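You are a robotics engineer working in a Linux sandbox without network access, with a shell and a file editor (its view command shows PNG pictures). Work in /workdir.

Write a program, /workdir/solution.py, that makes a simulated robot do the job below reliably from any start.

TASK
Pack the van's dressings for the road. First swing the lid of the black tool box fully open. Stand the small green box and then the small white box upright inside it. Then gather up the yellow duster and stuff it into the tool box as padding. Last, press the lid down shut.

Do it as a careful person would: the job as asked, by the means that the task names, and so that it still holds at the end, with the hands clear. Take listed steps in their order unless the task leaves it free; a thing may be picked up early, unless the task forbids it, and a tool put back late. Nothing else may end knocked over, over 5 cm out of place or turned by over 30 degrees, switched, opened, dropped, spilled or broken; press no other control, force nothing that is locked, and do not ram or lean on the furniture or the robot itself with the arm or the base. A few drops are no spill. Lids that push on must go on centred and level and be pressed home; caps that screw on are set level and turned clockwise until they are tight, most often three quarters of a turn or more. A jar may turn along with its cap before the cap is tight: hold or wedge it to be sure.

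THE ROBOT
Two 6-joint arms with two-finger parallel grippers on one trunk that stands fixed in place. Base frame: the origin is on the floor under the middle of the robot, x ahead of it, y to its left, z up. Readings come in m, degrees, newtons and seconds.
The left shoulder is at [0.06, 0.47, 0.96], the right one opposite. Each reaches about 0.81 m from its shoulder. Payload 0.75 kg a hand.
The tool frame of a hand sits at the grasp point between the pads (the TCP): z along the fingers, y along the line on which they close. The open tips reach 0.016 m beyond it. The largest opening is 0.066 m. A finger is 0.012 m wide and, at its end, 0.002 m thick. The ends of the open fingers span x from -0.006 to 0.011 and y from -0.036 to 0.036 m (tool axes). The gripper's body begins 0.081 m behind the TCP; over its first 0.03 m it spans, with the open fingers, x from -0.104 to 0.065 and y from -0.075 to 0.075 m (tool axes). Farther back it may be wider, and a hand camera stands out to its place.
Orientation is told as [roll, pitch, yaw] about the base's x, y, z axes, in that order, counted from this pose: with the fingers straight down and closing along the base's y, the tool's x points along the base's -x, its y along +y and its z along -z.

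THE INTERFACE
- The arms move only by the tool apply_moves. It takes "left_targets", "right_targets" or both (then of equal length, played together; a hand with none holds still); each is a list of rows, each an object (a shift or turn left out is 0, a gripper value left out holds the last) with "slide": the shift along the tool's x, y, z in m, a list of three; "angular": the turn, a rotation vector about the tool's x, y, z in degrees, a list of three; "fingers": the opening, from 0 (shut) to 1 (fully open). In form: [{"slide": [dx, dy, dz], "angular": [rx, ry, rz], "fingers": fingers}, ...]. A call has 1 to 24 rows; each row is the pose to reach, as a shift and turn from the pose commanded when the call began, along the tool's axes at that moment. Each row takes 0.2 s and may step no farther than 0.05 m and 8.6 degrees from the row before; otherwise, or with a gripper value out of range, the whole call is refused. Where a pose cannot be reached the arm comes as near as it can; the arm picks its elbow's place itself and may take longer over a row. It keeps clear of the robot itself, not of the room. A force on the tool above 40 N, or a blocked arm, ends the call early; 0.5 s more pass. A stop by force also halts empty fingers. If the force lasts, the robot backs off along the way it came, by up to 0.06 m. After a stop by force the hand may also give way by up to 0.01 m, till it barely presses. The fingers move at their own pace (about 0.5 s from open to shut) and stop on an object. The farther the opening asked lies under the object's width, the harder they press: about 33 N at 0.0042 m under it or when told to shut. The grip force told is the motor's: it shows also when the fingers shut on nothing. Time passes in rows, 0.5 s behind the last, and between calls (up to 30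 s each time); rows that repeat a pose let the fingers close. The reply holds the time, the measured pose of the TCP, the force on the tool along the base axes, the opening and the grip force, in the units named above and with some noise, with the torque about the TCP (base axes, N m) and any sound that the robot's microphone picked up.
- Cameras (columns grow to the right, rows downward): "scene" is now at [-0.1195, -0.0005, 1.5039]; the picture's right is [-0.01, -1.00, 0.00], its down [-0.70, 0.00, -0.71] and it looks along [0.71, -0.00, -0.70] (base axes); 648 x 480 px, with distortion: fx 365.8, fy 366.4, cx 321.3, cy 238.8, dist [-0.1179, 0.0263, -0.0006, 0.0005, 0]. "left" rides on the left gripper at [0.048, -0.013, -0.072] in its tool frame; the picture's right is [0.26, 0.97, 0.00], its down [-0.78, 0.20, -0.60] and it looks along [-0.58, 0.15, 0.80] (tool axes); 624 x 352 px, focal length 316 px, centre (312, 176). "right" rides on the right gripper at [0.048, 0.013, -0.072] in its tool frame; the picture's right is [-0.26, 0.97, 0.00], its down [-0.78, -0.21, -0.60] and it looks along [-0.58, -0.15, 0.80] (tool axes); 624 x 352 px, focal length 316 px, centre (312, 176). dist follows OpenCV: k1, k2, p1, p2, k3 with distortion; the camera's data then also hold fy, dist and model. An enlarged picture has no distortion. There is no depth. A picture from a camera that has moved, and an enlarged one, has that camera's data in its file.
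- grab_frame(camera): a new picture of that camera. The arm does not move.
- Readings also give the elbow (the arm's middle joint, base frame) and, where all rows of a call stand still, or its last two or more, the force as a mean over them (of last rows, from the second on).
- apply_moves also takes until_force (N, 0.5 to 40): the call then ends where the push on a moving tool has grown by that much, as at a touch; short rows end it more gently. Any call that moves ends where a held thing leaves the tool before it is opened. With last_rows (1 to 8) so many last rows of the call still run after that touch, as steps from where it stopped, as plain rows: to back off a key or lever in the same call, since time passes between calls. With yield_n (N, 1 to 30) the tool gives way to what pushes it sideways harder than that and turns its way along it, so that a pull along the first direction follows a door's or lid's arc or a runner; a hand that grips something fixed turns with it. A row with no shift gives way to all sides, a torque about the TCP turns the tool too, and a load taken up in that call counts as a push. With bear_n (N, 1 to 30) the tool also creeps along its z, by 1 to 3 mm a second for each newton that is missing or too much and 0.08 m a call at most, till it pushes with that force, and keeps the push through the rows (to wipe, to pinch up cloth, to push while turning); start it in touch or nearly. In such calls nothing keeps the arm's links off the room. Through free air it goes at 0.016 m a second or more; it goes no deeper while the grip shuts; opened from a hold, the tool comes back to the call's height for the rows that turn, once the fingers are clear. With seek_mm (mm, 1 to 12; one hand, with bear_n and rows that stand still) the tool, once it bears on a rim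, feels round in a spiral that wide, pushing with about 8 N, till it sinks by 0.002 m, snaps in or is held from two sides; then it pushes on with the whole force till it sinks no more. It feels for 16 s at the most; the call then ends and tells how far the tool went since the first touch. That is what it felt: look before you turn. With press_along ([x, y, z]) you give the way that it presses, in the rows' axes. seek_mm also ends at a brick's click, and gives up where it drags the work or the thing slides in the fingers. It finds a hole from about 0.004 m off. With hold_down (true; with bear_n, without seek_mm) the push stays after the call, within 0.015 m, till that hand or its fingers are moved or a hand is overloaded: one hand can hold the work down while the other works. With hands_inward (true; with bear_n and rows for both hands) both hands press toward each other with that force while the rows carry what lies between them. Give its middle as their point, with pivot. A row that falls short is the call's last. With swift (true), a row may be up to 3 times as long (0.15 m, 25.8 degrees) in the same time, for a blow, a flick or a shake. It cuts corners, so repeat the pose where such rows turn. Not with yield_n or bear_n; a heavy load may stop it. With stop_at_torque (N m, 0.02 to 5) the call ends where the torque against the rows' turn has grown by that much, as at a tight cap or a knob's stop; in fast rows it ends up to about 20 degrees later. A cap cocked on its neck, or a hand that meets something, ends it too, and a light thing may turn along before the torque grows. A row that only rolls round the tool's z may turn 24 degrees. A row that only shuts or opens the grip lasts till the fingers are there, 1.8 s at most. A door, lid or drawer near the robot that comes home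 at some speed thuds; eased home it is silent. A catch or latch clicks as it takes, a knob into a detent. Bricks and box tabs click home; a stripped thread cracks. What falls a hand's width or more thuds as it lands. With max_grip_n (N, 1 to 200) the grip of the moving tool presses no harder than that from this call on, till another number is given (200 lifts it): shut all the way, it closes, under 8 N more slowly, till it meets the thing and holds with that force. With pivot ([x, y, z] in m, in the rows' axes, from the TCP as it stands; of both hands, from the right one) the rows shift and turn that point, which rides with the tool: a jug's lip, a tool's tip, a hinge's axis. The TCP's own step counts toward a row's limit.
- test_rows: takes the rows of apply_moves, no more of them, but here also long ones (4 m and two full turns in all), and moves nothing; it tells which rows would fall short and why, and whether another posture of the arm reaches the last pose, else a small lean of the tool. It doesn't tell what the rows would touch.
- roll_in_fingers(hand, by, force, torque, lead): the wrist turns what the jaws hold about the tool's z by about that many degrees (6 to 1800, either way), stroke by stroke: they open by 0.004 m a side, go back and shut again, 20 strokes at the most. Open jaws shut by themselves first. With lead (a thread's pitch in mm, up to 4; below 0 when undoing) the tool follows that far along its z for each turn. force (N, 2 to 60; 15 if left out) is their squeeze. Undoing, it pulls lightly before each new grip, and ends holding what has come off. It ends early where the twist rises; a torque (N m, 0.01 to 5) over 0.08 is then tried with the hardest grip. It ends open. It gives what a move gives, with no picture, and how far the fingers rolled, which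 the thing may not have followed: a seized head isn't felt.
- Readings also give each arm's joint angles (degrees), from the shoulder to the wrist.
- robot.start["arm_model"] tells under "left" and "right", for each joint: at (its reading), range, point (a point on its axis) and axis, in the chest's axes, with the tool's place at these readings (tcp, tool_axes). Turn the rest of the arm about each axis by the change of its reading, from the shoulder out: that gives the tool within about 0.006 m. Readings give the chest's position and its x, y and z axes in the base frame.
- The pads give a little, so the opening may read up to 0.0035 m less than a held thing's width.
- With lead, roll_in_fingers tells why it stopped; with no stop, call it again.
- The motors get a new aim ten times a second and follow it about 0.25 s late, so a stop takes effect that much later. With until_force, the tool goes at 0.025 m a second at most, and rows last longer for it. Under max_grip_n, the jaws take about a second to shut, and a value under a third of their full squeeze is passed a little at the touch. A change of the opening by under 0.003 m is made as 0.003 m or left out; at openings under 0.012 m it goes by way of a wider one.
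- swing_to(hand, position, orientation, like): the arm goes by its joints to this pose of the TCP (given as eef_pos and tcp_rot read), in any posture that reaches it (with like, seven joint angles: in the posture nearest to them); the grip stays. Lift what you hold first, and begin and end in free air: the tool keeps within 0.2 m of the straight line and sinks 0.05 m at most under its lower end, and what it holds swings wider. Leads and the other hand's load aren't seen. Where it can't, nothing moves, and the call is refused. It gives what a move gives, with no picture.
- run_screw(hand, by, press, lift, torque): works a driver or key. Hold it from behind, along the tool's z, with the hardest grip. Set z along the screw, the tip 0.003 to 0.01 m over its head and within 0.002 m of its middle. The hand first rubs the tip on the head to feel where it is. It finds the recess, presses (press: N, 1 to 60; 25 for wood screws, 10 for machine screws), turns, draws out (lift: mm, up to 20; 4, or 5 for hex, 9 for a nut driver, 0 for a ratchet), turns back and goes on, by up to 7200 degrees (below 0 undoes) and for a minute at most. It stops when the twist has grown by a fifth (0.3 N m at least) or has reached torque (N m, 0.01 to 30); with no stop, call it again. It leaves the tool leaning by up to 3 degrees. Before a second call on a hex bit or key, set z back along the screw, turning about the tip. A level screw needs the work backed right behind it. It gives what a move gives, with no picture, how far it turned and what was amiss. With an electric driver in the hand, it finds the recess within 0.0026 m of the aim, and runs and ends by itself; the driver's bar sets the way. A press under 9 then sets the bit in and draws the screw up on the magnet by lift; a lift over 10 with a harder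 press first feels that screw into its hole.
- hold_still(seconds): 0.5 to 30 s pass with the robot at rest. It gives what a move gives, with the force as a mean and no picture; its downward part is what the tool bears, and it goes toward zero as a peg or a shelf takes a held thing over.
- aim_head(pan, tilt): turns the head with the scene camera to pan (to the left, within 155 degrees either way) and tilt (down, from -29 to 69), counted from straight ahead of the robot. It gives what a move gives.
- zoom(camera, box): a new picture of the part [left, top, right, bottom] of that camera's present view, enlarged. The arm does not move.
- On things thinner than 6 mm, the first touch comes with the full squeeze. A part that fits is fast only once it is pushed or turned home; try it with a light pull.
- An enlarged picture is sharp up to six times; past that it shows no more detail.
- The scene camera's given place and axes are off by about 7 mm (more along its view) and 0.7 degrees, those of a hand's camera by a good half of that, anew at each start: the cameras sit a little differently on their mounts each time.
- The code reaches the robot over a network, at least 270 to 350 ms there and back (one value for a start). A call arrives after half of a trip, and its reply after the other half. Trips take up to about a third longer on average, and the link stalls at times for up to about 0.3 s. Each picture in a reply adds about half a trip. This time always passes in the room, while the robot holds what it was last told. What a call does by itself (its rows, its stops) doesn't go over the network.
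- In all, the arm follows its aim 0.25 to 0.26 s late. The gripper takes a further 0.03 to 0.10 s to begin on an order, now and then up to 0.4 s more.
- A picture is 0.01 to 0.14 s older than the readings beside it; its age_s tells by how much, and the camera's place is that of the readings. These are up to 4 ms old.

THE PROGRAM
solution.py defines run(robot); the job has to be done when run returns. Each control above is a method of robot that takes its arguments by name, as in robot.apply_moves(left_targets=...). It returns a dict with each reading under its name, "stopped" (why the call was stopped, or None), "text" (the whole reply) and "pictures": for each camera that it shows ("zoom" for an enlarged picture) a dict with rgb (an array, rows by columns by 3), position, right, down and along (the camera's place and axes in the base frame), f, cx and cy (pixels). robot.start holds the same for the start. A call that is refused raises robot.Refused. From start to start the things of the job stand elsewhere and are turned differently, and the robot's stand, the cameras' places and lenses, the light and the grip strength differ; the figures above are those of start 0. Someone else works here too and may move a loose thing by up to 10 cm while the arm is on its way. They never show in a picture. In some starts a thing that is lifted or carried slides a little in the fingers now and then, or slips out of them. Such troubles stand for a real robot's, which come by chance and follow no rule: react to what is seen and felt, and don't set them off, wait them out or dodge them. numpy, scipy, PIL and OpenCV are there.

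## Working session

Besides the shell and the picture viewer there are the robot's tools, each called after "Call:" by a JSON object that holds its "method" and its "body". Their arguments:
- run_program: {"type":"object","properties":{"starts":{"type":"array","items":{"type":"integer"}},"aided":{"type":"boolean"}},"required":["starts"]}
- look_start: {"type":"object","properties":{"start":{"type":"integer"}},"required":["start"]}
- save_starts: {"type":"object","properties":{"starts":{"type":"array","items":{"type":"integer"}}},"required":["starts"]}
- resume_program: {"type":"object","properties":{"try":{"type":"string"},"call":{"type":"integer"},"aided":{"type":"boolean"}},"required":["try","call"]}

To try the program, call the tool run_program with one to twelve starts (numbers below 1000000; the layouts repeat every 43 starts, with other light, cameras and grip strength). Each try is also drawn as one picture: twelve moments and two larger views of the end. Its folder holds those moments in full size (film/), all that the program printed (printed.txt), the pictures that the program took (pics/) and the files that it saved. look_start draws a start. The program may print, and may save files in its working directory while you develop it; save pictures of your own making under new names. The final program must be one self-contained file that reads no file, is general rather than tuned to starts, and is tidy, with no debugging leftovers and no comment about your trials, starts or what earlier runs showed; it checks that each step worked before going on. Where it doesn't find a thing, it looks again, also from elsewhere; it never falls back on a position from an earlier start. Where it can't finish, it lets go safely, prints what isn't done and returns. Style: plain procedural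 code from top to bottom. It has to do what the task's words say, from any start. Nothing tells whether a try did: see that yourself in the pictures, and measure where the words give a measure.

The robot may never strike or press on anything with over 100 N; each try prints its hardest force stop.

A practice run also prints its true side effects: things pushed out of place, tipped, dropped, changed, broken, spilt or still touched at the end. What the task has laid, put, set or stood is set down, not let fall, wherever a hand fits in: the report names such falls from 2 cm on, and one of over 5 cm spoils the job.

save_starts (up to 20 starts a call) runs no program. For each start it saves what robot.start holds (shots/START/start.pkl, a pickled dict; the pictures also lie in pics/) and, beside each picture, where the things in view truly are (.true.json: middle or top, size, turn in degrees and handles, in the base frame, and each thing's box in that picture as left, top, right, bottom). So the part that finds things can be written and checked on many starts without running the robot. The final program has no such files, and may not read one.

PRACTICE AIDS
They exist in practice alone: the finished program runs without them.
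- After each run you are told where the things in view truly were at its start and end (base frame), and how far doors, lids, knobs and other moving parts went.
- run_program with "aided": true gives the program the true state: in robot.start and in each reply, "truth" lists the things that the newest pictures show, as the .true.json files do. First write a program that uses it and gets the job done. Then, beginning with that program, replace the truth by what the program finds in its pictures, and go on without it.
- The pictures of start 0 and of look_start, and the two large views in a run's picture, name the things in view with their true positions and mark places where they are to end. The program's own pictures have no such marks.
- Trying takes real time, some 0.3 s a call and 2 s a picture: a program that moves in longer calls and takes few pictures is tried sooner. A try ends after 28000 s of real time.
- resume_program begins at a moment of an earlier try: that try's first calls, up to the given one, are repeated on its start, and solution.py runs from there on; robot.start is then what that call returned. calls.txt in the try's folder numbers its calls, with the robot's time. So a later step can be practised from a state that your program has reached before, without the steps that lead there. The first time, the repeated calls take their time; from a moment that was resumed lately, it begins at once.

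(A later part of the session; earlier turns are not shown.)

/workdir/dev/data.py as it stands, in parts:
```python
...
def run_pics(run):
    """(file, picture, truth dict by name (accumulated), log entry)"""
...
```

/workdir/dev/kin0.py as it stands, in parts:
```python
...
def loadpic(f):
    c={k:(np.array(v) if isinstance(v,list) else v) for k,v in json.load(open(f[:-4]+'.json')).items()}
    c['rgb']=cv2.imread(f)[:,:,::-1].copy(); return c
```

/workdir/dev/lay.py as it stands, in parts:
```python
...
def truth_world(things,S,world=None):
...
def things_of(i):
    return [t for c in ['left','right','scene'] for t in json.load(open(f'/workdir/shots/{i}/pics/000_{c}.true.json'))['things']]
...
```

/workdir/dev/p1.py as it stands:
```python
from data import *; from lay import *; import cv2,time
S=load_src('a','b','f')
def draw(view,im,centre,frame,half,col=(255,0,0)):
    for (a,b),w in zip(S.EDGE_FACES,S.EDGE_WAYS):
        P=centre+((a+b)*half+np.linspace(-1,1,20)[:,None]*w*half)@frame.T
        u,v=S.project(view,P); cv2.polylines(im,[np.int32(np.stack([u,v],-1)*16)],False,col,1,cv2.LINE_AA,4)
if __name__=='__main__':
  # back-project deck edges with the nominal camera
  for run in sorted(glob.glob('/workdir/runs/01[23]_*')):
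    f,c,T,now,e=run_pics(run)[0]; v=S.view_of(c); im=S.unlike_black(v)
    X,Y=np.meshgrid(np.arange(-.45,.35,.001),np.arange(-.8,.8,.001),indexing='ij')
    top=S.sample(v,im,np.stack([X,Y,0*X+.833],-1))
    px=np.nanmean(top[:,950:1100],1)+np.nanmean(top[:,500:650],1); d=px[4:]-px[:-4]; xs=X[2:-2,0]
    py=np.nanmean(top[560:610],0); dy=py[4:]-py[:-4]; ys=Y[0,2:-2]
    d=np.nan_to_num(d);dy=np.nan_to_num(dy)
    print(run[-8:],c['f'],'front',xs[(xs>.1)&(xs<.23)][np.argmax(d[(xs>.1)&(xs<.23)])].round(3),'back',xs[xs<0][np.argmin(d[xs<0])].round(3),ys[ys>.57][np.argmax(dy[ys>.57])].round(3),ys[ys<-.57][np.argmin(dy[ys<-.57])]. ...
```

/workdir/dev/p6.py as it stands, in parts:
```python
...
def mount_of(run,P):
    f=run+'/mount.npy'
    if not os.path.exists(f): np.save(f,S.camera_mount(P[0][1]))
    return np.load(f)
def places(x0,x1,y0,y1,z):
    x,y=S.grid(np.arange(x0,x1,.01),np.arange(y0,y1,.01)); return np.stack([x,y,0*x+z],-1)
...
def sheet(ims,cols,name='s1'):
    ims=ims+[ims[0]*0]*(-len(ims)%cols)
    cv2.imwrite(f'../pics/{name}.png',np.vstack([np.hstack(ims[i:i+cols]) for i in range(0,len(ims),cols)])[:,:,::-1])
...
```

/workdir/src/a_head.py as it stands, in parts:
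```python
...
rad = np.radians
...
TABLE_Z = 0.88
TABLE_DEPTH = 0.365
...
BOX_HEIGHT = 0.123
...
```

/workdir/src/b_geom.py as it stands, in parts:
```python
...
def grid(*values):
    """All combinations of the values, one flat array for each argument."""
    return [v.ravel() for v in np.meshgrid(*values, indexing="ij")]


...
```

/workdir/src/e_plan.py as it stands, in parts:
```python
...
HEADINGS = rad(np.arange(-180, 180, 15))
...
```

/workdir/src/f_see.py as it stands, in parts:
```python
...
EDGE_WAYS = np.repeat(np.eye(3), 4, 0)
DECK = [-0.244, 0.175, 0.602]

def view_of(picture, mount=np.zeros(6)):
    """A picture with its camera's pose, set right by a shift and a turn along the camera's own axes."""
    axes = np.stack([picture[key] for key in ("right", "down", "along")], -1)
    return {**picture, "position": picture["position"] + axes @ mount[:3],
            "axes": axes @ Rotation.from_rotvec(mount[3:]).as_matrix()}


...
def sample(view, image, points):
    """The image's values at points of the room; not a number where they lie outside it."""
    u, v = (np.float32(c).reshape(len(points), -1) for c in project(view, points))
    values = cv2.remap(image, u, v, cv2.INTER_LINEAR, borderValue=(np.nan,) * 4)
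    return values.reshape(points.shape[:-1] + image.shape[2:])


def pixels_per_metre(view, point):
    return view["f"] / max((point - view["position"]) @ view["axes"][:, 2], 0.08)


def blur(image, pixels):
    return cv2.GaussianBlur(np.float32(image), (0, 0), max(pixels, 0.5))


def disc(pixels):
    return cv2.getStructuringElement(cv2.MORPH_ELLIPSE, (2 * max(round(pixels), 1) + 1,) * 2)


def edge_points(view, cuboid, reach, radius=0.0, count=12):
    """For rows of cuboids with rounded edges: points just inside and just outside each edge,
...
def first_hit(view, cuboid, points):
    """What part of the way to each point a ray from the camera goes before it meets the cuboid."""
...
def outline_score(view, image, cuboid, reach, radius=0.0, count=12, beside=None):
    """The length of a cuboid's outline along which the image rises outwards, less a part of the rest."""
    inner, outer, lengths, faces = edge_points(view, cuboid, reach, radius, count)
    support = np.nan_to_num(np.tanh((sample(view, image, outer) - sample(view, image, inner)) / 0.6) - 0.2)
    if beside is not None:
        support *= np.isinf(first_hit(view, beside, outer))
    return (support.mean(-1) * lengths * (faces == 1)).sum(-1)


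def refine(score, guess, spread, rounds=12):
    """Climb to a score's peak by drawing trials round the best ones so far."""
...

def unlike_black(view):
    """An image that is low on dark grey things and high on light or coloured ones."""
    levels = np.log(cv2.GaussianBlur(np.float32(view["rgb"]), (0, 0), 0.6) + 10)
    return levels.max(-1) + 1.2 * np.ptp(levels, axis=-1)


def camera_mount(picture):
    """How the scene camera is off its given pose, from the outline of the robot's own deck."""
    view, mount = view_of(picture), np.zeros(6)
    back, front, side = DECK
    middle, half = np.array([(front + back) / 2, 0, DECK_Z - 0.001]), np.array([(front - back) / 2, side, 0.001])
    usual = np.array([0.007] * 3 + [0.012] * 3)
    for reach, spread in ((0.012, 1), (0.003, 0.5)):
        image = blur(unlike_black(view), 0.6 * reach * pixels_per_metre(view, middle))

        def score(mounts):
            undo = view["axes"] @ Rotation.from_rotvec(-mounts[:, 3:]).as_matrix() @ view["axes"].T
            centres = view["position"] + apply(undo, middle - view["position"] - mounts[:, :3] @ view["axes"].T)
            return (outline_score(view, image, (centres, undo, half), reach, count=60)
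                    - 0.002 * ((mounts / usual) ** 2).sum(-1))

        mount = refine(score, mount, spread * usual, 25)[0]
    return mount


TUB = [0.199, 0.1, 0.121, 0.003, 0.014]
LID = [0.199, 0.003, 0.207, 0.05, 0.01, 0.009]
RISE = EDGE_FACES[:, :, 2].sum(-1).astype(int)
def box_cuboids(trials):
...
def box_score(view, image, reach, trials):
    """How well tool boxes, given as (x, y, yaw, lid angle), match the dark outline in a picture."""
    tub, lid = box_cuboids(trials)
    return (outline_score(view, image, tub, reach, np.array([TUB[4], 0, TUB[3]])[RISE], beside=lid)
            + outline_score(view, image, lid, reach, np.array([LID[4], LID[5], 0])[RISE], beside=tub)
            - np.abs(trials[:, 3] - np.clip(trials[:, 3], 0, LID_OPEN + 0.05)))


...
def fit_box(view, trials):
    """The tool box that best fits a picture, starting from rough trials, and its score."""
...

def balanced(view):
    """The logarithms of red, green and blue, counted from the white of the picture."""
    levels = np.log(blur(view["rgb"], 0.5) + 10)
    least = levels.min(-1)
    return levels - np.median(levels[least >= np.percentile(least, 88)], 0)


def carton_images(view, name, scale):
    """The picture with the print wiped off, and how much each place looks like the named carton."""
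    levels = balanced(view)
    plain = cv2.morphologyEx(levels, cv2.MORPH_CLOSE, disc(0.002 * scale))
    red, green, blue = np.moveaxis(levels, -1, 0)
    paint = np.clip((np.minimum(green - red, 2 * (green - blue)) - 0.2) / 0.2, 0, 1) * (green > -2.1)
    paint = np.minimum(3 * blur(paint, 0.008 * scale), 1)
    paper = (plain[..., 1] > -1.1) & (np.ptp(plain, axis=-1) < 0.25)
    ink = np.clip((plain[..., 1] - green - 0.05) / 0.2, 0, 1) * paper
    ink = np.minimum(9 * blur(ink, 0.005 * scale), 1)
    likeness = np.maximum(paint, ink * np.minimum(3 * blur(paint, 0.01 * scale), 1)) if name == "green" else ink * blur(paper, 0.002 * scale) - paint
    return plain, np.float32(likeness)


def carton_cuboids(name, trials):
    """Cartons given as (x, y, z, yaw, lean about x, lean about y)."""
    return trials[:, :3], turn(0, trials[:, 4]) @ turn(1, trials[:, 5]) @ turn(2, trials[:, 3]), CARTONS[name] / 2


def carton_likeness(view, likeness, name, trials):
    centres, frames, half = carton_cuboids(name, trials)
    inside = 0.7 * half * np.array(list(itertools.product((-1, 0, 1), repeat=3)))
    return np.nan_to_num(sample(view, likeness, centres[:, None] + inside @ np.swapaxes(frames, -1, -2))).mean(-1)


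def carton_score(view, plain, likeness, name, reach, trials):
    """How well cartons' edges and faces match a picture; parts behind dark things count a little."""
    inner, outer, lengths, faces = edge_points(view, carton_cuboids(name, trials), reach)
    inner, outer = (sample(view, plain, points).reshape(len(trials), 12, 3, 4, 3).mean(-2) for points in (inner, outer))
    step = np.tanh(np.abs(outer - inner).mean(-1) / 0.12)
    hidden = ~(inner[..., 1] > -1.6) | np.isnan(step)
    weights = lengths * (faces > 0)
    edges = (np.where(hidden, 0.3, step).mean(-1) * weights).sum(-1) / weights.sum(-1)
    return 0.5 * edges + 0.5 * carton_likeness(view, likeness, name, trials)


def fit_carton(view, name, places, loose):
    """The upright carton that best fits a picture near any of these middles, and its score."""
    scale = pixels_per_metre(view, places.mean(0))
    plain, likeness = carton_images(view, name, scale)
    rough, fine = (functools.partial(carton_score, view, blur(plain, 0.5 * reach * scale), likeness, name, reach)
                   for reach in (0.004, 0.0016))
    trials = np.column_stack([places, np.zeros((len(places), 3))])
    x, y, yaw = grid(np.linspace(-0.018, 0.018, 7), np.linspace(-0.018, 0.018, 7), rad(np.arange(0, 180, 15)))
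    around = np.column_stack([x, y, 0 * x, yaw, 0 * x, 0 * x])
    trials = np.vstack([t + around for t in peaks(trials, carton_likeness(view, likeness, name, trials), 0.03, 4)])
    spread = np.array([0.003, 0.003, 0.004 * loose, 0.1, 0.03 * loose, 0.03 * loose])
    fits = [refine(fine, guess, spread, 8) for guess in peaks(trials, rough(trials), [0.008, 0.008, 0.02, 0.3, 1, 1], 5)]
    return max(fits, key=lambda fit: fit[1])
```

View /workdir/pics/s1.png

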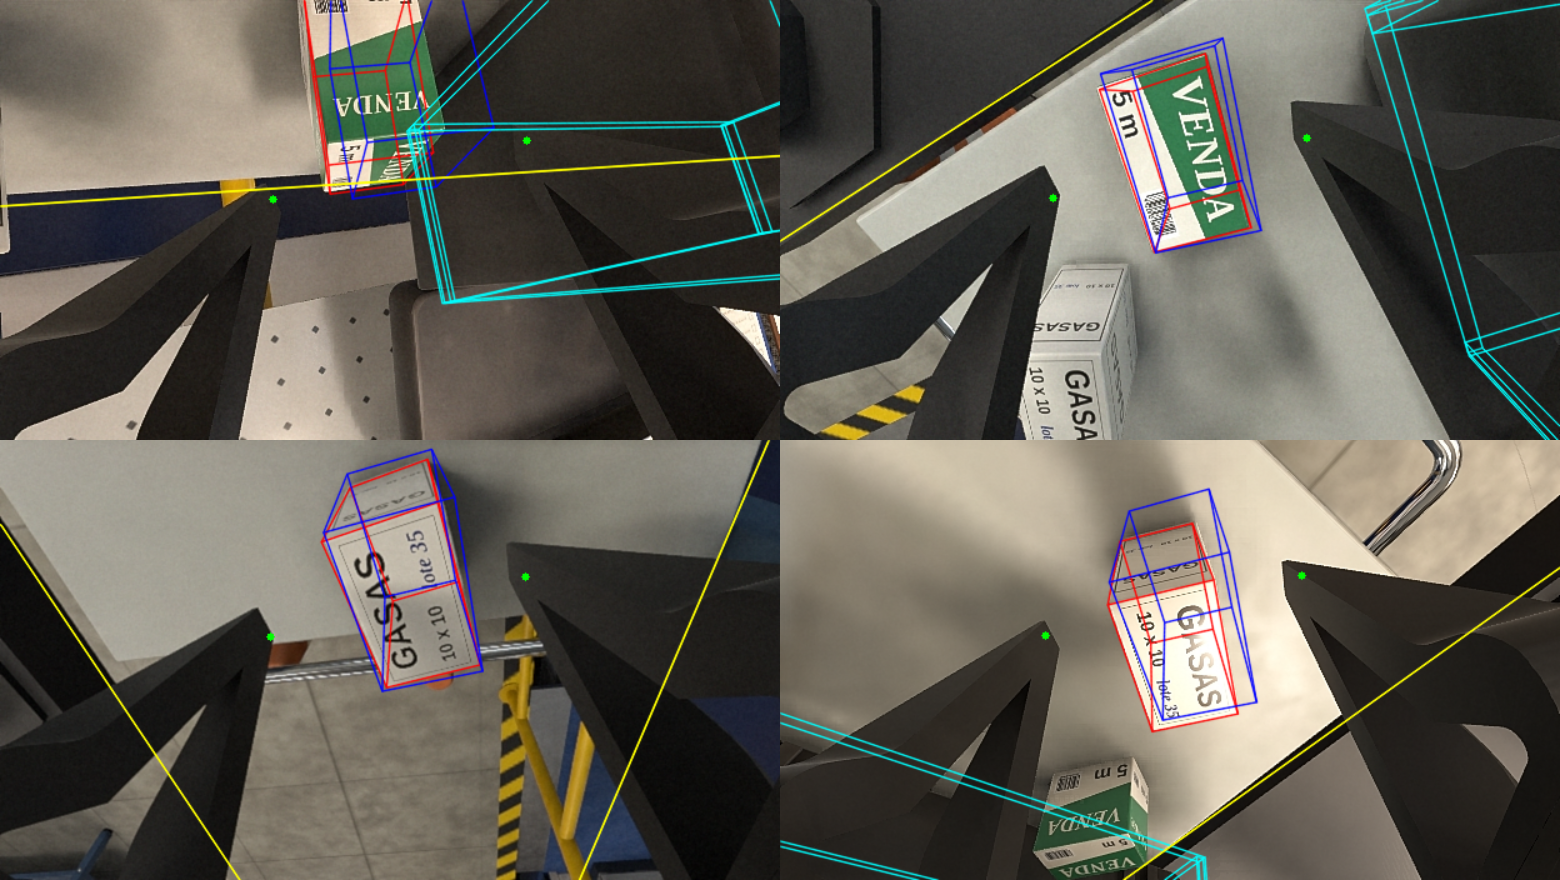

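```bash
cd /workdir && python3 - <<'E'
s=open('src/f_see.py').read()
a=s.index('def carton_images'); b=s.index('def carton_cuboids')
s=s[:a]+'''def carton_images(view, name, scale):
    """The picture with its print wiped off and the named carton's marks as a fourth colour,
    and how much the surroundings of each place look like that carton."""
    levels = balanced(view)
    plain = cv2.morphologyEx(levels, cv2.MORPH_CLOSE, disc(0.002 * scale))
    red, green, blue = np.moveaxis(levels, -1, 0)
    paint = np.clip((np.minimum(green - red, 2 * (green - blue)) - 0.2) / 0.2, 0, 1) * (green > -2.1)
    paper = (plain[..., 1] > -1.1) & (np.ptp(plain, axis=-1) < 0.25)
    ink = np.clip((plain[..., 1] - green - 0.05) / 0.2, 0, 1) * paper
    near_paint, near_ink = np.minimum(3 * blur(paint, 0.008 * scale), 1), np.minimum(9 * blur(ink, 0.005 * scale), 1)
    if name == "green":
        near_ink *= np.minimum(3 * blur(near_paint, 0.01 * scale), 1)
        return np.dstack([plain, paint]), np.maximum(near_paint, near_ink)
    return np.dstack([plain, ink]), near_ink * blur(paper, 0.002 * scale) - near_paint


'''+s[b:]
a=s.index('def carton_score'); b=s.index('def fit_carton')
s=s[:a]+'''def carton_score(view, plain, likeness, name, reach, height, trials):
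    """How well cartons' edges and faces match a picture; parts behind dark things count a little."""
    inner, outer, lengths, faces = edge_points(view, carton_cuboids(name, trials), reach)
    inner, outer = (sample(view, plain, points).reshape(len(trials), 12, 3, 4, 4).mean(-2) for points in (inner, outer))
    step = np.tanh(np.abs(outer - inner)[..., :3].mean(-1) / 0.12) - outer[..., 3] * (faces == 1)[..., None]
    hidden = ~(inner[..., 1] > -1.7) | np.isnan(step)
    weights = lengths * (faces > 0)
    edges = (np.where(hidden, 0.3, step).mean(-1) * weights).sum(-1) / weights.sum(-1)
    doubt = ((trials[:, 2] - height) / 0.1) ** 2 + (trials[:, 4:] ** 2).sum(-1)
    return 0.5 * edges + 0.5 * carton_likeness(view, likeness, name, trials) - doubt


'''+s[b:]
s=s.replace("likeness, name, reach)\n                   for reach in (0.004, 0.0016))","likeness, name, reach, places[0, 2])\n                   for reach in (0.004, 0.0016))")
s=s.replace("spread = np.array([0.003, 0.003, 0.004 * loose, 0.1, 0.03 * loose, 0.03 * loose])","spread = np.array([0.004, 0.004, 0.006 * loose, 0.1, 0.04 * loose, 0.04 * loose])").replace("refine(fine, guess, spread, 8)","refine(fine, guess, spread, 10)")
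s=s.replace("DECK = [-0.244, 0.175, 0.602]","DECK = [-0.24, 0.179, 0.602]")
open('src/f_see.py','w').write(s)
E
rm runs/*/mount.npy
cat > dev/p9.py <<'E'
from p6 import *
A=[];B=[]
for i in range(60):
    c=loadpic(f'/workdir/shots/{i}/pics/000_scene.png'); w=truth_world(things_of(i),S); v=S.view_of(c); L=S.balanced(v)
    x,y=S.grid(np.linspace(-.13,.13,8),np.linspace(0,.06,4)); s=S.sample(v,L,w['duster']+np.stack([x,y,0*x],-1))
    A.append(np.nanmedian(np.stack([s[:,0]-s[:,1],s[:,1]-s[:,2],s[:,1]],-1),0))
    m=(L[...,1]-L[...,2]>.35)&(L[...,0]-L[...,1]>-.1)&(L[...,1]>-1.2); m[:,:420]=0; m=cv2.erode(np.uint8(m),np.ones((3,3)))>0; s=L[m]
    B.append(np.percentile(np.stack([s[:,0]-s[:,1],s[:,1]-s[:,2],s[:,1]],-1),[10,50],axis=0))
print(np.percentile(A,[0,10,50,90,100],axis=0).round(2)); print(np.percentile(B,[0,10,50,90,100],axis=0).round(2).reshape(5,-1))
E
cd dev; python3 p9.py; python3 p6.py
```

```text
[[ 0.04  0.53 -0.37]
 [ 0.05  0.54 -0.25]
 [ 0.06  0.57 -0.13]
 [ 0.07  0.59 -0.07]
 [ 0.09  0.61 -0.02]]
[[ 0.15  0.47 -1.01  0.19  1.02 -0.54]
 [ 0.15  0.49 -0.91  0.19  1.07 -0.41]
 [ 0.16  0.51 -0.83  0.2   1.14 -0.35]
 [ 0.18  0.56 -0.72  0.21  1.22 -0.3 ]
 [ 0.18  0.76 -0.65  0.22  1.3  -0.26]]
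_start0 /017_zoom green [ 1. -2.  0.] -1 [0. 0.] 0.94 1.3s
_start0 /017_zoom white [ 0. -2.  0.] -0 [0. 0.] 0.83 1.2s
_start0 024_right green [ 9.  0. -3.] 2 [-4. -1.] 0.90 1.2s
_start0 028_right white [4. 2. 2.] 2 [-2. -1.] 0.88 0.9s
start16 /017_zoom green [-0.  2.  0.] -1 [0. 0.] 0.92 0.6s
start16 /017_zoom white [0. 1. 0.] -1 [0. 0.] 0.86 0.6s
start16 021_right green [ 2. -3. -8.] 4 [ 1. -0.] 0.93 0.6s
start16 023_right white [-0. -6. -9.] 4 [-2. -2.] 0.91 0.6s
start23 /020_zoom green [1. 2. 0.] -1 [0. 0.] 0.90 0.6s
start23 /020_zoom white [1. 3. 0.] 2 [0. 0.] 0.78 0.6s
start23 025_right green [10. -9. -6.] 3 [-1.  1.] 0.87 0.6s
start23 028_right white [-1. -3. -6.] 3 [3. 1.] 0.84 0.6s
start26 /017_zoom green [4. 1. 0.] 0 [0. 0.] 0.91 0.6s
start26 /017_zoom white [1. 2. 0.] -2 [0. 0.] 0.79 0.6s
start26 022_right green [-63.  15.  -5.] -17 [ 3. -0.] 0.49 0.7s
start26 025_right white [-1.  4. -5.] 3 [-3.  0.] 0.98 0.7s
start30 /034_zoom green [ 0. -3.  0.] 1 [0. 0.] 0.88 0.6s
start30 /034_zoom white [-0. -3.  0.] -1 [0. 0.] 0.86 1.0s
start30 040_right green [ 2. -4. -9.] 2 [ 1. -1.] 0.93 0.6s
start30 044_right white [-2. -1. -9.] 1 [-0.  1.] 0.86 0.6s
start31 /016_zoom green [ 1. -1.  0.] 1 [0. 0.] 0.91 1.0s
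start31 /016_zoom white [ 2. -2.  0.] 2 [0. 0.] 0.84 1.1s
start31 019_right green [-1.  5. -2.] -1 [-2. -4.] 0.89 1.2s
start31 022_right white [3. 7. 1.] -2 [ 1. -1.] 0.92 1.1s
start33 /018_zoom green [2. 2. 0.] -3 [0. 0.] 0.88 0.9s
start33 /018_zoom white [1. 2. 0.] 1 [0. 0.] 0.83 1.1s
start33 024_right green [ 2. 17. -1.] -1 [8. 2.] 0.91 1.2s
start33 030_right white [2. 3. 1.] -3 [-0. -3.] 0.84 1.3s
start42 /019_zoom green [ 1. -3.  0.] 0 [0. 0.] 0.92 1.2s
start42 /019_zoom white [ 0. -3.  0.] 0 [0. 0.] 0.90 1.2s
start42 023_right green [ 4. -5. -6.] -2 [-2. -4.] 0.81 1.1s
start42 026_right white [-1.  3. -1.] -2 [0. 1.] 0.98 1.1s
_start6 /019_zoom green [-117. -298.    0.] 80 [0. 0.] 0.34 1.2s
_start6 /019_zoom white [-0.  0.  0.] 2 [0. 0.] 0.85 1.0s
_start6 023_right green [ 6. -5. -5.] -4 [1. 1.] 0.88 1.2s
_start6 028_right white [-6. 17. -9.] -2 [5. 1.] 0.88 0.9s
_start8 /020_zoom green [ 3. -0.  0.] -0 [0. 0.] 0.75 1.2s
_start8 /020_zoom white [ 1. -0.  0.] 1 [0. 0.] 0.80 1.2s
_start8 026_right green [-8. -7. -5.] 1 [-1.  1.] 0.83 1.1s
_start8 032_right white [ 1. -1. -0.] 2 [-3.  0.] 0.98 1.2s
```

```bash
cd /workdir && cat >> src/f_see.py <<'E'


def table_back(view):
    """The x of the table's far edge: the light top ends there."""
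    x, y = np.meshgrid(np.arange(0.15, 1.0, 0.001), np.arange(-0.45, 0.7, 0.01), indexing="ij")
    light = sample(view, balanced(view)[..., 1], np.stack([x, y, 0 * x + TABLE_Z], -1))
    total = np.cumsum(np.nan_to_num(np.tanh((light + 0.8) / 0.5)).mean(1))
    depth = round(TABLE_DEPTH / 0.001)
    i = np.arange(depth, len(total) - 8)
    return x[i, 0][np.argmax((total[i] - total[i - depth]) / depth + (2 * total[i] - total[i - 8] - total[i + 8]) / 16)]


def box_trials(view, back):
    trials = np.stack(grid(np.arange(back - 0.33, back - 0.07, 0.03), np.arange(-0.45, 0.6, 0.03), HEADINGS,
                           rad([0, 68, 105])), -1)
    middles = np.column_stack([trials[:, :2], np.full(len(trials), TABLE_Z + BOX_HEIGHT / 2)])
    return trials[sample(view, blur(balanced(view)[..., 1], 12), middles) < -0.7]
E
cat > dev/p10.py <<'E'
from p6 import *
S.HEADINGS=np.radians(np.arange(-180,180,15))
for i in range(int(sys.argv[1]),60,2):
    c=loadpic(f'/workdir/shots/{i}/pics/000_scene.png'); w=truth_world(things_of(i),S); v=S.view_of(c); t=time.time()
    b=S.table_back(v); tr=S.box_trials(v,b); fit,sc=S.fit_box(v,tr); e=fit-[*w['box'],w['lid']]; e[2]=(e[2]+np.pi)%(2*np.pi)-np.pi
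    print(i,'back %.0f'%((b-w['back'])*1e3),len(tr),(e*[1e3,1e3,57.3,57.3]).round(0),'%.2f %.1fs'%(sc,time.time()-t),flush=True)
E
cd dev; export OMP_NUM_THREADS=1; python3 p10.py 0 > /tmp/a & python3 p10.py 1 > /tmp/b; wait; paste /tmp/a /tmp/b; python3 p2.py | sed 's/\[[^]]*\] \[/[/'
```

```text
0 back 7 9432 [-0. -3. -2.  1.] 0.39 1.6s	1 back -96 6840 [  7.   1.   0. -12.] 0.33 1.8s
2 back 2 12384 [ 1.  1. -0.  1.] 0.58 1.5s	3 back -6 8568 [-2. -2. -1.  1.] 0.52 1.3s
4 back 1 10224 [ 6. -3.  0. -1.] 0.35 2.0s	5 back 2 11952 [ 6. -9. -1.  4.] 0.47 2.3s
6 back -5 9792 [-1. -0. -1. -1.] 0.35 2.5s	7 back 11 10944 [ 2.  2. -0.  2.] 1.04 1.7s
8 back 5 11376 [ 0. -7.  0.  1.] 0.64 3.3s	9 back 16 12744 [  6. -11.  -1.   1.] 0.54 1.6s
10 back -2 13896 [ 8. -6. -1. -0.] 0.57 2.1s	11 back 8 10512 [-11.   1.  -0.   2.] 0.71 2.0s
12 back -4 11232 [-2. -1.  1.  1.] 0.89 1.7s	13 back -1 11232 [  1. -13.  -1.  -2.] 0.59 1.5s
14 back 29 12960 [20. -7. -0.  1.] 0.52 1.9s	15 back -16 8928 [-17.   6.   3.   3.] 0.51 1.4s
16 back 4 11664 [-4.  4. -1.  2.] 0.89 2.4s	17 back -42 10440 [ 4. -5.  0.  1.] 0.63 2.2s
18 back -10 11880 [-14.  15.  -0.   2.] 0.93 2.3s	19 back -19 11952 [-11.   6.  -1.   1.] 1.11 1.7s
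20 back -15 12168 [ -8. -11.  -0.  -3.] 0.39 2.0s	21 back -2 13392 [ 2. -4. -0.  3.] 0.65 2.2s
22 back 20 8424 [19.  5.  0.  0.] 0.42 1.5s	23 back -24 13104 [-10.  -9.   1.  -3.] 0.47 1.5s
24 back 16 11736 [16. 11. -2.  1.] 0.60 1.5s	25 back 14 9144 [13. -0.  0.  1.] 0.41 1.3s
26 back -23 7272 [-8.  2. -1.  0.] 0.46 1.2s	27 back 20 11880 [14.  1. -0. -0.] 0.58 1.6s
28 back 5 12816 [ 8.  5.  1. -0.] 0.89 1.8s	29 back 13 12456 [ 3.  4. -1.  2.] 0.85 1.6s
30 back -5 9936 [10. -3. -2. -2.] 0.53 1.6s	31 back -11 9576 [-11.  -1.   1.   1.] 0.31 1.3s
32 back -10 12312 [-27.  11.  -1.   3.] 0.61 2.0s	33 back 22 10512 [13. -0. -0.  0.] 0.46 1.4s
34 back 3 13680 [ 5.  8. -0.  5.] 0.49 2.5s	35 back -1 9144 [ 2.  2. -1. -0.] 0.52 1.5s
36 back 25 10152 [7. 1. 1. 1.] 0.55 1.4s	37 back -1 11664 [ 5. -5. -3. -3.] 0.60 1.8s
38 back 5 12888 [-1.  6.  0.  2.] 0.93 1.6s	39 back -11 10656 [ 3.  2. -2. -2.] 0.53 1.8s
40 back 37 13464 [30. 16.  1.  1.] 0.49 1.6s	41 back 11 9360 [-0.  3. -1.  1.] 0.35 1.5s
42 back -1 12456 [-3.  0. -2.  1.] 0.61 1.5s	43 back 13 9288 [ 9. -1. -1.  1.] 0.40 1.5s
44 back 20 11880 [13.  9. -0.  3.] 0.55 1.4s	45 back 7 12672 [ 5.  3.  1. -2.] 0.61 1.6s
46 back -15 8424 [-9. -2. -0.  3.] 0.37 1.6s	47 back 13 10944 [15.  3.  1. -3.] 0.43 1.4s
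48 back 12 12384 [ 6. -4. -1. -1.] 0.58 1.7s	49 back 20 9792 [ 4. -2.  2.  1.] 0.48 1.4s
50 back -14 10224 [-10. -12.   1.   1.] 1.08 1.4s	51 back 10 11160 [10. -2. -0.  1.] 0.65 1.5s
52 back 2 12528 [ 0. -1. -1. -3.] 0.52 1.6s	53 back 3 15192 [-3. 12.  0.  1.] 0.46 1.8s
54 back 8 9792 [17. -2. -0. -3.] 0.54 2.3s	55 back 11 12240 [ 5.  3. -1.  1.] 1.01 1.5s
56 back 7 11304 [ 3. 15. -1.  7.] 0.43 1.9s	57 back -21 12672 [-9. 10.  1.  8.] 0.40 1.7s
58 back 1 8568 [ 7.  3. -0.  3.] 0.52 2.5s	59 back 20 11736 [11.  2. -1.  2.] 0.88 2.2s
_start19 mount [ 0.68  0.38 -0.78] 1.5s
    007 lid  68.0 [ 0.6  1.6 -0.   0.5] 1.17 0.9s
    021 lid 105.0 [1.1 0.9 0.1 2.8] 1.26 0.6s
    077 lid 105.0 [1.1 0.9 0.1 2.8] 1.26 0.6s
    098 lid 105.0 [1.1 0.1 0.3 2.8] 1.21 0.6s
    100 lid 105.0 [1.  0.1 0.3 2.7] 1.21 0.5s
    120 lid 105.0 [0.5 1.8 0.6 0.5] 0.69 0.6s
    128 lid   2.4 [ 2.3  0.3 -1.1 -1.1] 0.41 0.6s
    137 lid  -0.0 [ 2.4  0.1 -1.2 -0.3] 0.40 0.6s
2_start2 mount [ 0.39 -0.29 -0.23] 1.4s
    007 lid  68.0 [ 2.1  1.1  0.5 -2. ] 0.59 0.6s
    017 lid 105.0 [ 0.3  6.4 -4.2 -6.5] 0.43 0.6s
    071 lid 105.0 [ 0.8  7.  -4.2 -6.4] 0.43 0.6s
    096 lid 105.0 [ 2.   7.  -4.2 -6.2] 0.41 0.6s
    098 lid 105.0 [ 1.4  7.1 -4.2 -6.3] 0.41 0.6s
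    108 lid  -0.0 [3.7 2.3 0.3 3. ] 0.42 0.6s
    124 lid  -0.0 [ 3.7  2.3 -0.4  2.9] 0.41 0.5s
3_start0 mount [ 0.49 -0.15 -0.55] 1.2s
    007 lid  68.0 [ 5.2 -1.1 -0.4 -0.3] 0.39 1.2s
    016 lid 105.0 [ 3.5  0.5  1.3 -1.1] 0.23 1.0s
    031 lid 105.0 [ 3.8  0.8  1.3 -1.1] 0.23 1.2s
    040 lid   2.4 [ 3.6 -1.9 -0.5 -0.8] 0.29 1.2s
_start16 mount [ 0.3   0.13 -0.22] 1.5s
    007 lid  68.0 [-5.4  1.2 -1.4  1.4] 0.88 1.2s
    016 lid 105.0 [-7.   2.3 -0.7  6.3] 1.12 1.0s
    027 lid 105.0 [-7.   2.7 -0.7  6.3] 1.12 0.6s
    046 lid 105.0 [-7.   3.7  0.1  6.8] 1.09 0.6s
    067 lid 105.0 [-6.   3.6 -0.6  2.9] 0.77 0.6s
    083 lid  69.4 [-0.6  4.7 -1.4  0.2] 0.94 0.6s
    090 lid  -0.0 [ 1.9  2.1  0.3 34.8] 0.28 0.6s
_start23 mount [ 0.83  0.47 -0.59] 1.4s
    007 lid  68.0 [-4.8  3.6 -0.8  1.8] 0.83 0.6s
    019 lid 105.0 [-7.5  1.1 -1.4  2.9] 0.79 0.6s
    030 lid 105.0 [-7.6  1.1 -1.4  2.9] 0.79 0.6s
    051 lid  67.0 [-4.9  4.6 -1.2  1.9] 0.83 0.6s
    058 lid   2.4 [ 1.4  0.1  0.3 31.9] 0.59 0.6s
_start26 mount [ 0.87  0.52 -0.1 ] 1.4s
    007 lid  68.0 [ 5.3  3.1 -0.5  1. ] 0.37 0.6s
    016 lid 105.0 [5.3 3.1 0.2 2.4] 0.58 0.6s
    027 lid 105.0 [5.1 3.1 0.2 2.5] 0.60 0.6s
    039 lid   2.3 [ 4.8  5.8  1.4 -0.7] 0.47 0.6s
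_start30 mount [ 0.32 -0.32 -0.54] 1.6s
    007 lid  68.0 [-3.4 -5.4 -0.1  1.9] 0.85 0.5s
    021 lid  91.0 [-3.4 -5.3  0.   3.1] 0.62 0.6s
    033 lid 104.9 [-5.  -4.9  0.6  2.9] 0.56 0.6s
    047 lid 104.9 [-5.2 -4.6  0.6  3. ] 0.58 0.6s
    068 lid 105.0 [-2.5 -5.8  0.6  2.9] 0.60 0.6s
    088 lid 105.0 [-2.7 -5.2  0.2  2.9] 0.61 0.6s
    106 lid  68.3 [ -1.8  -4.9   1.3 -13.8] 0.72 0.6s
    114 lid   2.2 [-0.5 -9.9  0.4 37.6] 0.23 0.6s
_start31 mount [ 0.89  0.47 -0.01] 1.8s
    007 lid  68.0 [ 4.2 -2.5  0.3  0.8] 0.36 1.1s
    015 lid 105.0 [  6.  -16.8  -1.3  -2.5] 0.36 1.0s
    024 lid 105.0 [  5.7 -16.7  -1.2  -2.5] 0.37 1.0s
    033 lid   2.4 [ 4.9 -2.3  0.6 -1.4] 0.26 0.8s
_start33 mount [-0.06 -0.04  0.01] 1.1s
    007 lid  68.0 [ 6.1  5.6  0.2 -0.4] 0.36 1.1s
    017 lid 105.0 [ 4.   0.9 -0.6  2.9] 0.30 0.8s
    033 lid 105.0 [ 3.9  0.9 -0.6  2.9] 0.30 0.8s
    040 lid  -0.0 [ 3.9 -1.  -1.6  0.1] 0.30 0.9s
_start42 mount [ 0.15 -0.2  -0.55] 1.4s
    007 lid  68.0 [-2.3 -4.4 -0.8  1.9] 0.87 1.1s
    018 lid 103.8 [-3.8 -4.   0.4  9.1] 0.99 1.2s
    028 lid 103.8 [-3.8 -4.   0.4  9.1] 0.99 0.9s
    047 lid  69.4 [-2.1 -3.3 -0.9  1.9] 0.90 1.2s
    058 lid   2.3 [ 4.2 -1.   0.3 33.1] 0.46 0.6s
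3_start6 mount [ 0.55 -0.41 -0.02] 1.1s
    007 lid  68.0 [ 7.9 -1.1 -1.2 -1. ] 0.29 1.2s
    018 lid 105.0 [-8.6  0.4  0.1 -0.8] 0.56 0.6s
    031 lid 105.0 [-8.5  0.3  0.1 -0.9] 0.57 0.6s
    042 lid   2.4 [ -2.5 -23.1  -8.8   0.3] 0.16 0.6s
3_start8 mount [-0.14 -0.06  0.23] 0.8s
    007 lid  68.0 [ 3.8 -0.3 -0.2  0.2] 0.74 0.5s
    019 lid 105.0 [ 4.6  6.5  1.8 -1.3] 0.47 0.6s
    034 lid 105.0 [ 4.6  6.7  1.8 -1.3] 0.47 0.6s
    044 lid   2.3 [4.  1.1 0.8 5. ] 0.52 0.6s
[8.7 5.5 1.9 9.7]
[4.4 5.5 1.7 8.9]
```

```bash
cd /workdir && cat > dev/p11.py <<'E'
from p6 import *
ims=[]
for run,nm in (('013_start16','090'),('013_start42','018'),('013_start31','015'),('012_start2','017'),('013_start6','042'),('013_start30','106')):
    P=run_pics('/workdir/runs/'+run); m=mount_of('/workdir/runs/'+run,P)
    for f,c,T,now,e in P:
        if nm+'_' not in f[-14:]: continue
        w=truth_world(T.values(),S); v=S.view_of(c,m); tr=np.array([*w['box'],w['lid']])
        fit,sc=S.fit_box(v,tr+np.stack(S.grid([-.02,0,.02],[-.02,0,.02],[-.1,.1],np.radians(np.arange(0,110,15))-tr[3]),-1))
        im=c['rgb'].copy()
        for cub in S.box_cuboids(fit[None]): draw(v,im,cub[0][0],cub[1][0],cub[2])
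        F=S.unlike_black(v); F=np.uint8(np.clip((F-np.percentile(F,1))/(np.percentile(F,99)-np.percentile(F,1)),0,1)*255)
        ims+=[cv2.resize(i,(390,289),interpolation=cv2.INTER_AREA) for i in (im,np.dstack([F]*3))]
sheet(ims,4)
E
cd dev; python3 p11.py
```

```text
(no output)
```

View /workdir/pics/s1.png

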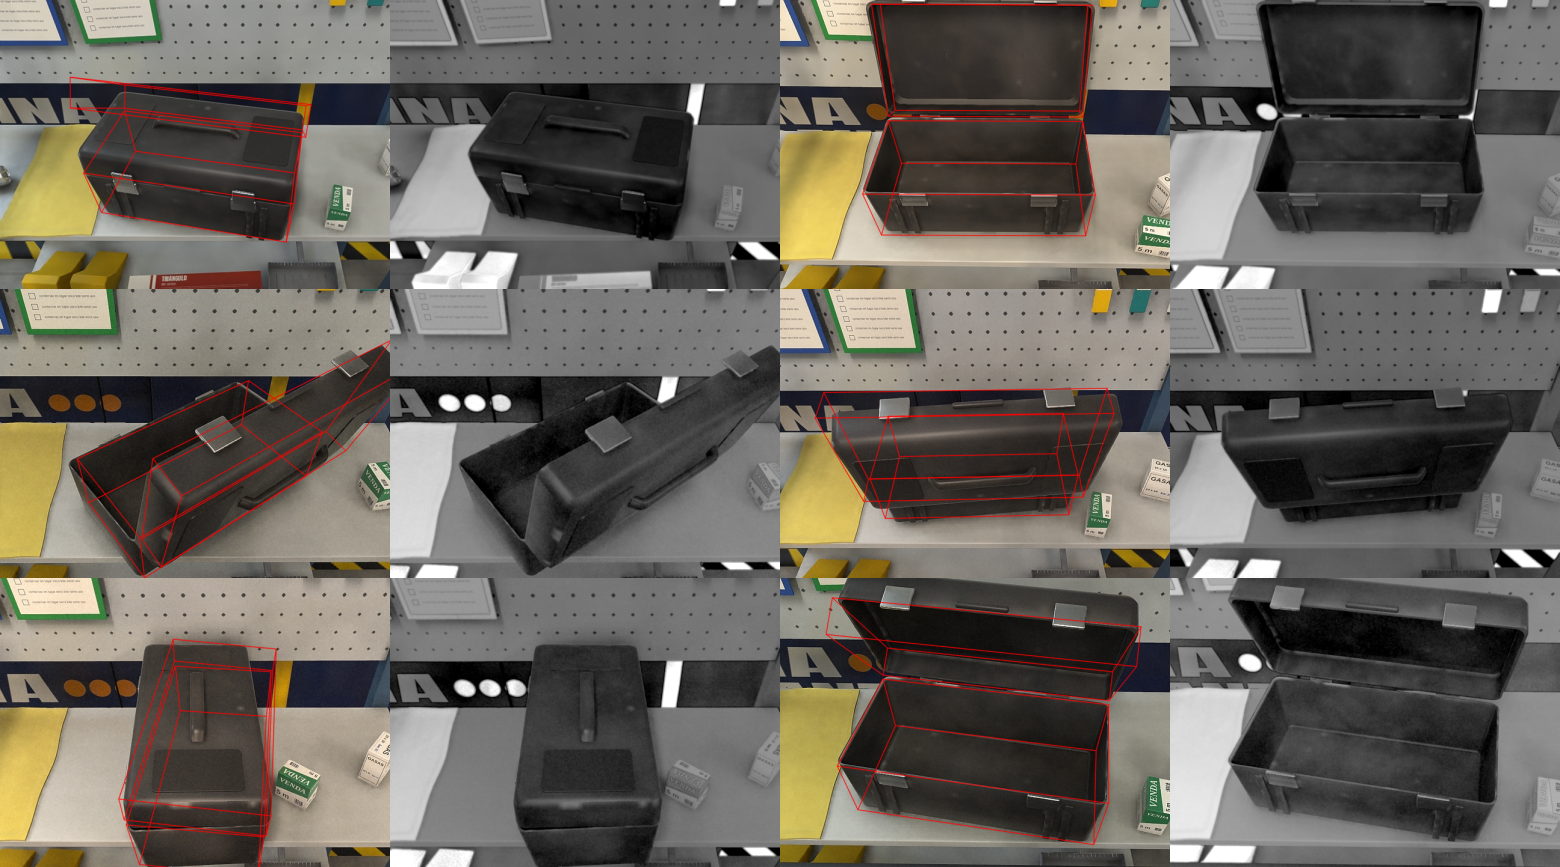

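```bash
cd /workdir && python3 - <<'E'
s=open('src/f_see.py').read()
a=s.index('def balanced'); b=s.index('def carton_images'); bal=s[a:b]; s=s[:a]+s[b:]
a=s.index('def unlike_black'); b=s.index('def camera_mount')
s=s[:a]+bal+'''def unlike_black(view):
    """An image that is low on dark grey things and high on light or coloured ones."""
    levels = balanced(view)
    return np.clip(levels.max(-1) + 3 * np.maximum(np.ptp(blur(levels, 1), axis=-1) - 0.1, 0), -1.5, -0.2)


'''+s[b:]
s=s.replace("sample(view, image, inner)) / 0.6) - 0.2)","sample(view, image, inner)) / 0.5) - 0.25)")
open('src/f_see.py','w').write(s)
E
rm runs/*/mount.npy
cat > dev/p4.py <<'E'
from p6 import *
from scipy.optimize import minimize
items=[]
for run in sorted(glob.glob('/workdir/runs/01[23]_*')):
    P=run_pics(run); m=mount_of(run,P); seen=set()
    for f,c,T,now,e in P[1:]:
        if e['args']['camera']!='scene' or (e['tag']=='zoom' and e['args']['box'][3]-e['args']['box'][1]<200): continue
        w=truth_world(T.values(),S); tr=np.array([*w['box'],w['lid']]); key=(round(tr[3]*3),e['tag'])
        if key in seen: continue
        seen.add(key); v=S.view_of(c,m)
        items.append((v,tr,S.blur(S.unlike_black(v),.6*.004*S.pixels_per_metre(v,np.array([*tr[:2],1.])))))
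def f(p):
    S.TUB[:]=p[:5]/1e3; S.LID[:]=p[5:11]/1e3; return -np.mean([S.box_score(v,im,.004,(tr+[p[11]/1e3,p[12]/1e3,0,0])[None])[0] for v,tr,im in items])
p=minimize(f,np.array(S.TUB+S.LID+[0,0])*1e3,method='Powell',options=dict(xtol=.1,ftol=1e-3,maxiter=4)); print(len(items),p.x.round(1),p.fun)
E
cd dev; python3 p4.py; python3 p11.py
```

```text
50 [197.5 101.2 118.7  15.2  21.8 196.5   4.2 208.4  55.9  10.7  14.4  -1.
   0.6] -0.6769638159242725
```

View /workdir/pics/s1.png

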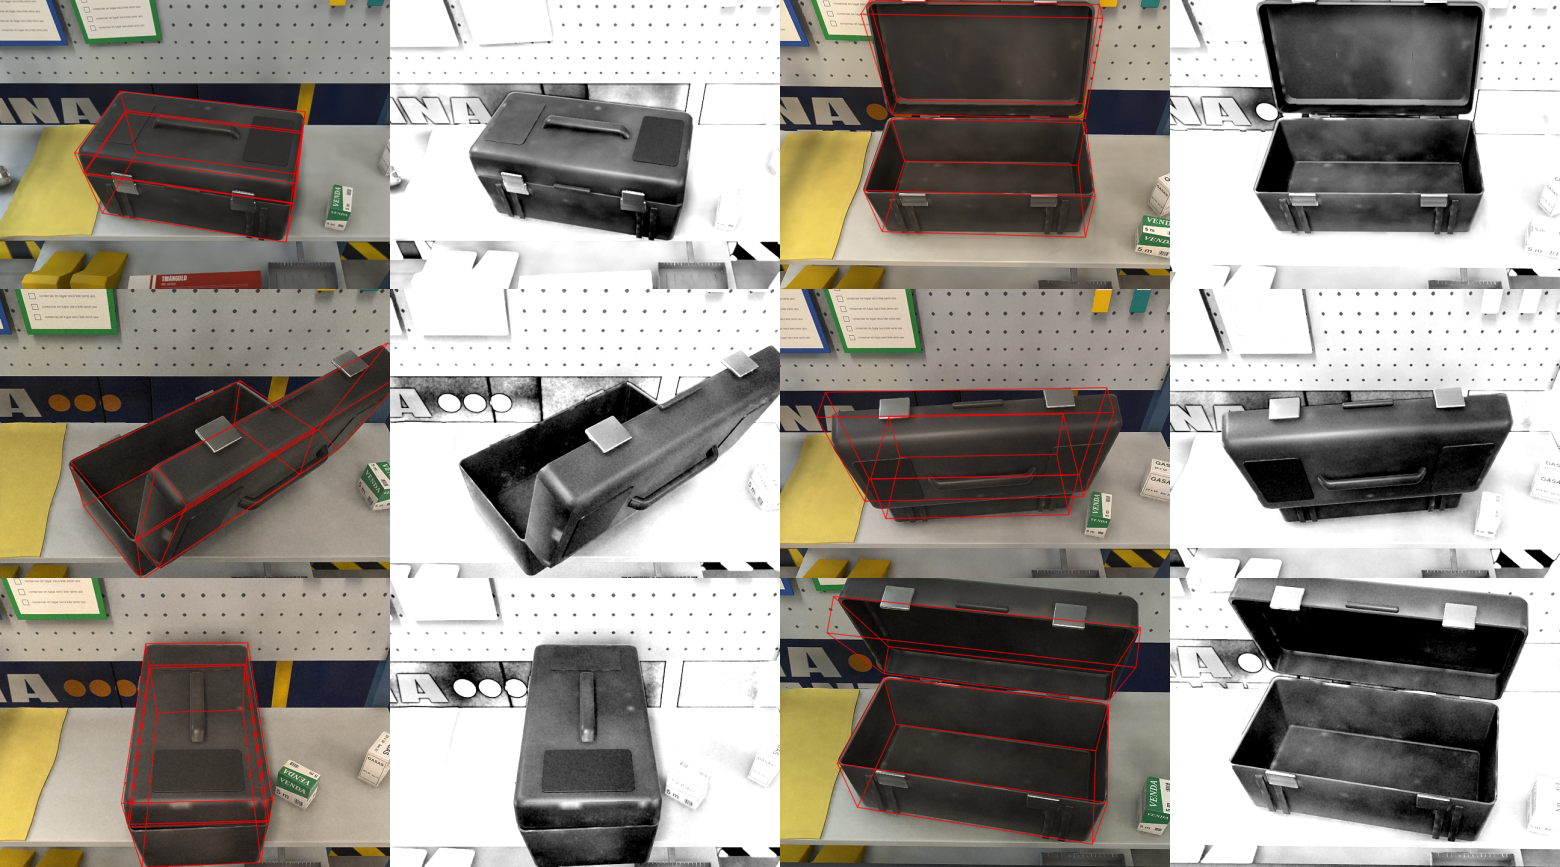

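```bash
cd /workdir && python3 - <<'E'
s=open('src/f_see.py').read()
a=s.index('def unlike_black'); b=s.index('def camera_mount')
s=s[:a]+'''def unlike_black(view):
    """An image that is 0 on dark grey things and 1 on light or coloured ones."""
    levels = balanced(view)
    mixed = levels.max(-1) + PAR[2] * np.maximum(np.ptp(blur(levels, 1), axis=-1) - 0.1, 0)
    return cv2.morphologyEx(np.clip((mixed + PAR[0]) / PAR[1], 0, 1), cv2.MORPH_CLOSE, disc(2))


'''+s[b:]
s=s.replace("np.nan_to_num(np.tanh((sample(view, image, outer) - sample(view, image, inner)) / 0.5) - 0.25)","np.nan_to_num(sample(view, image, outer) - sample(view, image, inner) - PAR[3])")
s=s.replace("first_hit(view, beside, outer)","first_hit(view, (*beside[:2], beside[2] + PAR[4]), outer)")
s=s.replace("DECK = [","PAR = [1.1, 0.8, 4, 0.2, 0.006]\nDECK = [")
s=s.replace("TUB = [0.199, 0.1, 0.121, 0.003, 0.014]\nLID = [0.199, 0.003, 0.207, 0.05, 0.01, 0.009]","TUB = [0.198, 0.101, 0.121, 0.008, 0.016]\nLID = [0.198, 0.004, 0.208, 0.052, 0.011, 0.012]")
open('src/f_see.py','w').write(s)
E
cat > dev/p12.py <<'E'
from p6 import *
def load_items(pat='/workdir/runs/01[23]_*'):
  items=[]
  for run in sorted(glob.glob(pat)):
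    P=run_pics(run); m=mount_of(run,P); seen=set()
    for f,c,T,now,e in P[1:]:
        if e['args']['camera']!='scene' or (e['tag']=='zoom' and e['args']['box'][3]-e['args']['box'][1]<200): continue
        w=truth_world(T.values(),S); tr=np.array([*w['box'],w['lid']]); key=(round(tr[3]*3),e['tag'])
        if key in seen: continue
        seen.add(key); items.append((f[-28:],S.view_of(c,m),tr))
  return items
def evaluate(items,show=0):
    E=[]
    for f,v,tr in items:
        fit,sc=S.fit_box(v,tr+np.stack(S.grid([-.02,0,.02],[-.02,0,.02],[-.1,0,.1],np.radians(np.arange(0,110,15))-tr[3]),-1))
        E.append((fit-tr)*[1e3,1e3,57.3,57.3])
        if show>1 or show and np.any(np.abs(E[-1])>[6,6,2,4]): print('  ',f,'lid %.0f'%np.degrees(tr[3]),E[-1].round(1),'%.2f'%sc)
    print(S.PAR,'mean',np.mean(E,0).round(1),'sd',np.std(E,0).round(1),'max',np.abs(E).max(0).round(1),flush=True)
if __name__=='__main__':
    items=load_items()
    for p in eval(sys.argv[1]): S.PAR[:]=p; evaluate(items,1)
E
cd dev; rm ../runs/*/mount.npy; export OMP_NUM_THREADS=1; python3 p12.py "[]"; python3 p12.py "[[1.1,.8,4,.2,.006],[1.0,.6,4,.2,.006]]" >/tmp/a & python3 p12.py "[[1.3,1.0,4,.2,.006],[1.1,.8,6,.1,.006]]" >/tmp/b; wait; cat /tmp/a /tmp/b
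```

```text
   013_start0/pics/016_zoom.png lid 105 [ 6.4  2.5 -1.1  1.8] 0.23
   13_start31/pics/015_zoom.png lid 105 [ 9.7 -2.9 -1.   0.4] 0.29
   13_start33/pics/007_zoom.png lid 68 [ 4.   6.4  0.6 -0.6] 0.30
[1.1, 0.8, 4, 0.2, 0.006] mean [2.8 1.8 0.1 0.5] sd [1.9 2.2 0.5 0.9] max [9.7 6.4 1.2 2.7]
   013_start0/pics/016_zoom.png lid 105 [ 6.7  2.5 -1.1  1.9] 0.25
   13_start31/pics/015_zoom.png lid 105 [10.6 -3.2 -0.7  0.7] 0.32
   13_start33/pics/007_zoom.png lid 68 [ 4.3  7.2  0.7 -0.8] 0.33
[1.0, 0.6, 4, 0.2, 0.006] mean [2.7 1.7 0.1 0.5] sd [2.  2.2 0.5 1. ] max [10.6  7.2  1.2  3. ]
   013_start0/pics/016_zoom.png lid 105 [ 6.2  2.9 -1.1  1.8] 0.16
   13_start31/pics/015_zoom.png lid 105 [ 9.6 -3.6 -0.9  0.3] 0.22
   13_start42/pics/018_zoom.png lid 104 [  2.8  -0.7   0.9 -15.7] 0.50
[1.3, 1.0, 4, 0.2, 0.006] mean [3.  1.9 0.1 0.4] sd [1.8 2.1 0.5 2.4] max [ 9.6  5.2  1.3 15.7]
   013_start0/pics/016_zoom.png lid 105 [ 6.6  3.  -1.   1.7] 0.36
   13_start31/pics/015_zoom.png lid 105 [10.1 -3.2 -0.7  0.6] 0.40
   13_start33/pics/007_zoom.png lid 68 [ 4.2  6.1  0.5 -0.5] 0.47
   13_start42/pics/018_zoom.png lid 104 [  2.6  -0.9   0.8 -15.1] 0.72
[1.1, 0.8, 6, 0.1, 0.006] mean [2.8 1.8 0.1 0.4] sd [1.9 2.2 0.5 2.4] max [10.1  6.1  1.3 15.1]
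```

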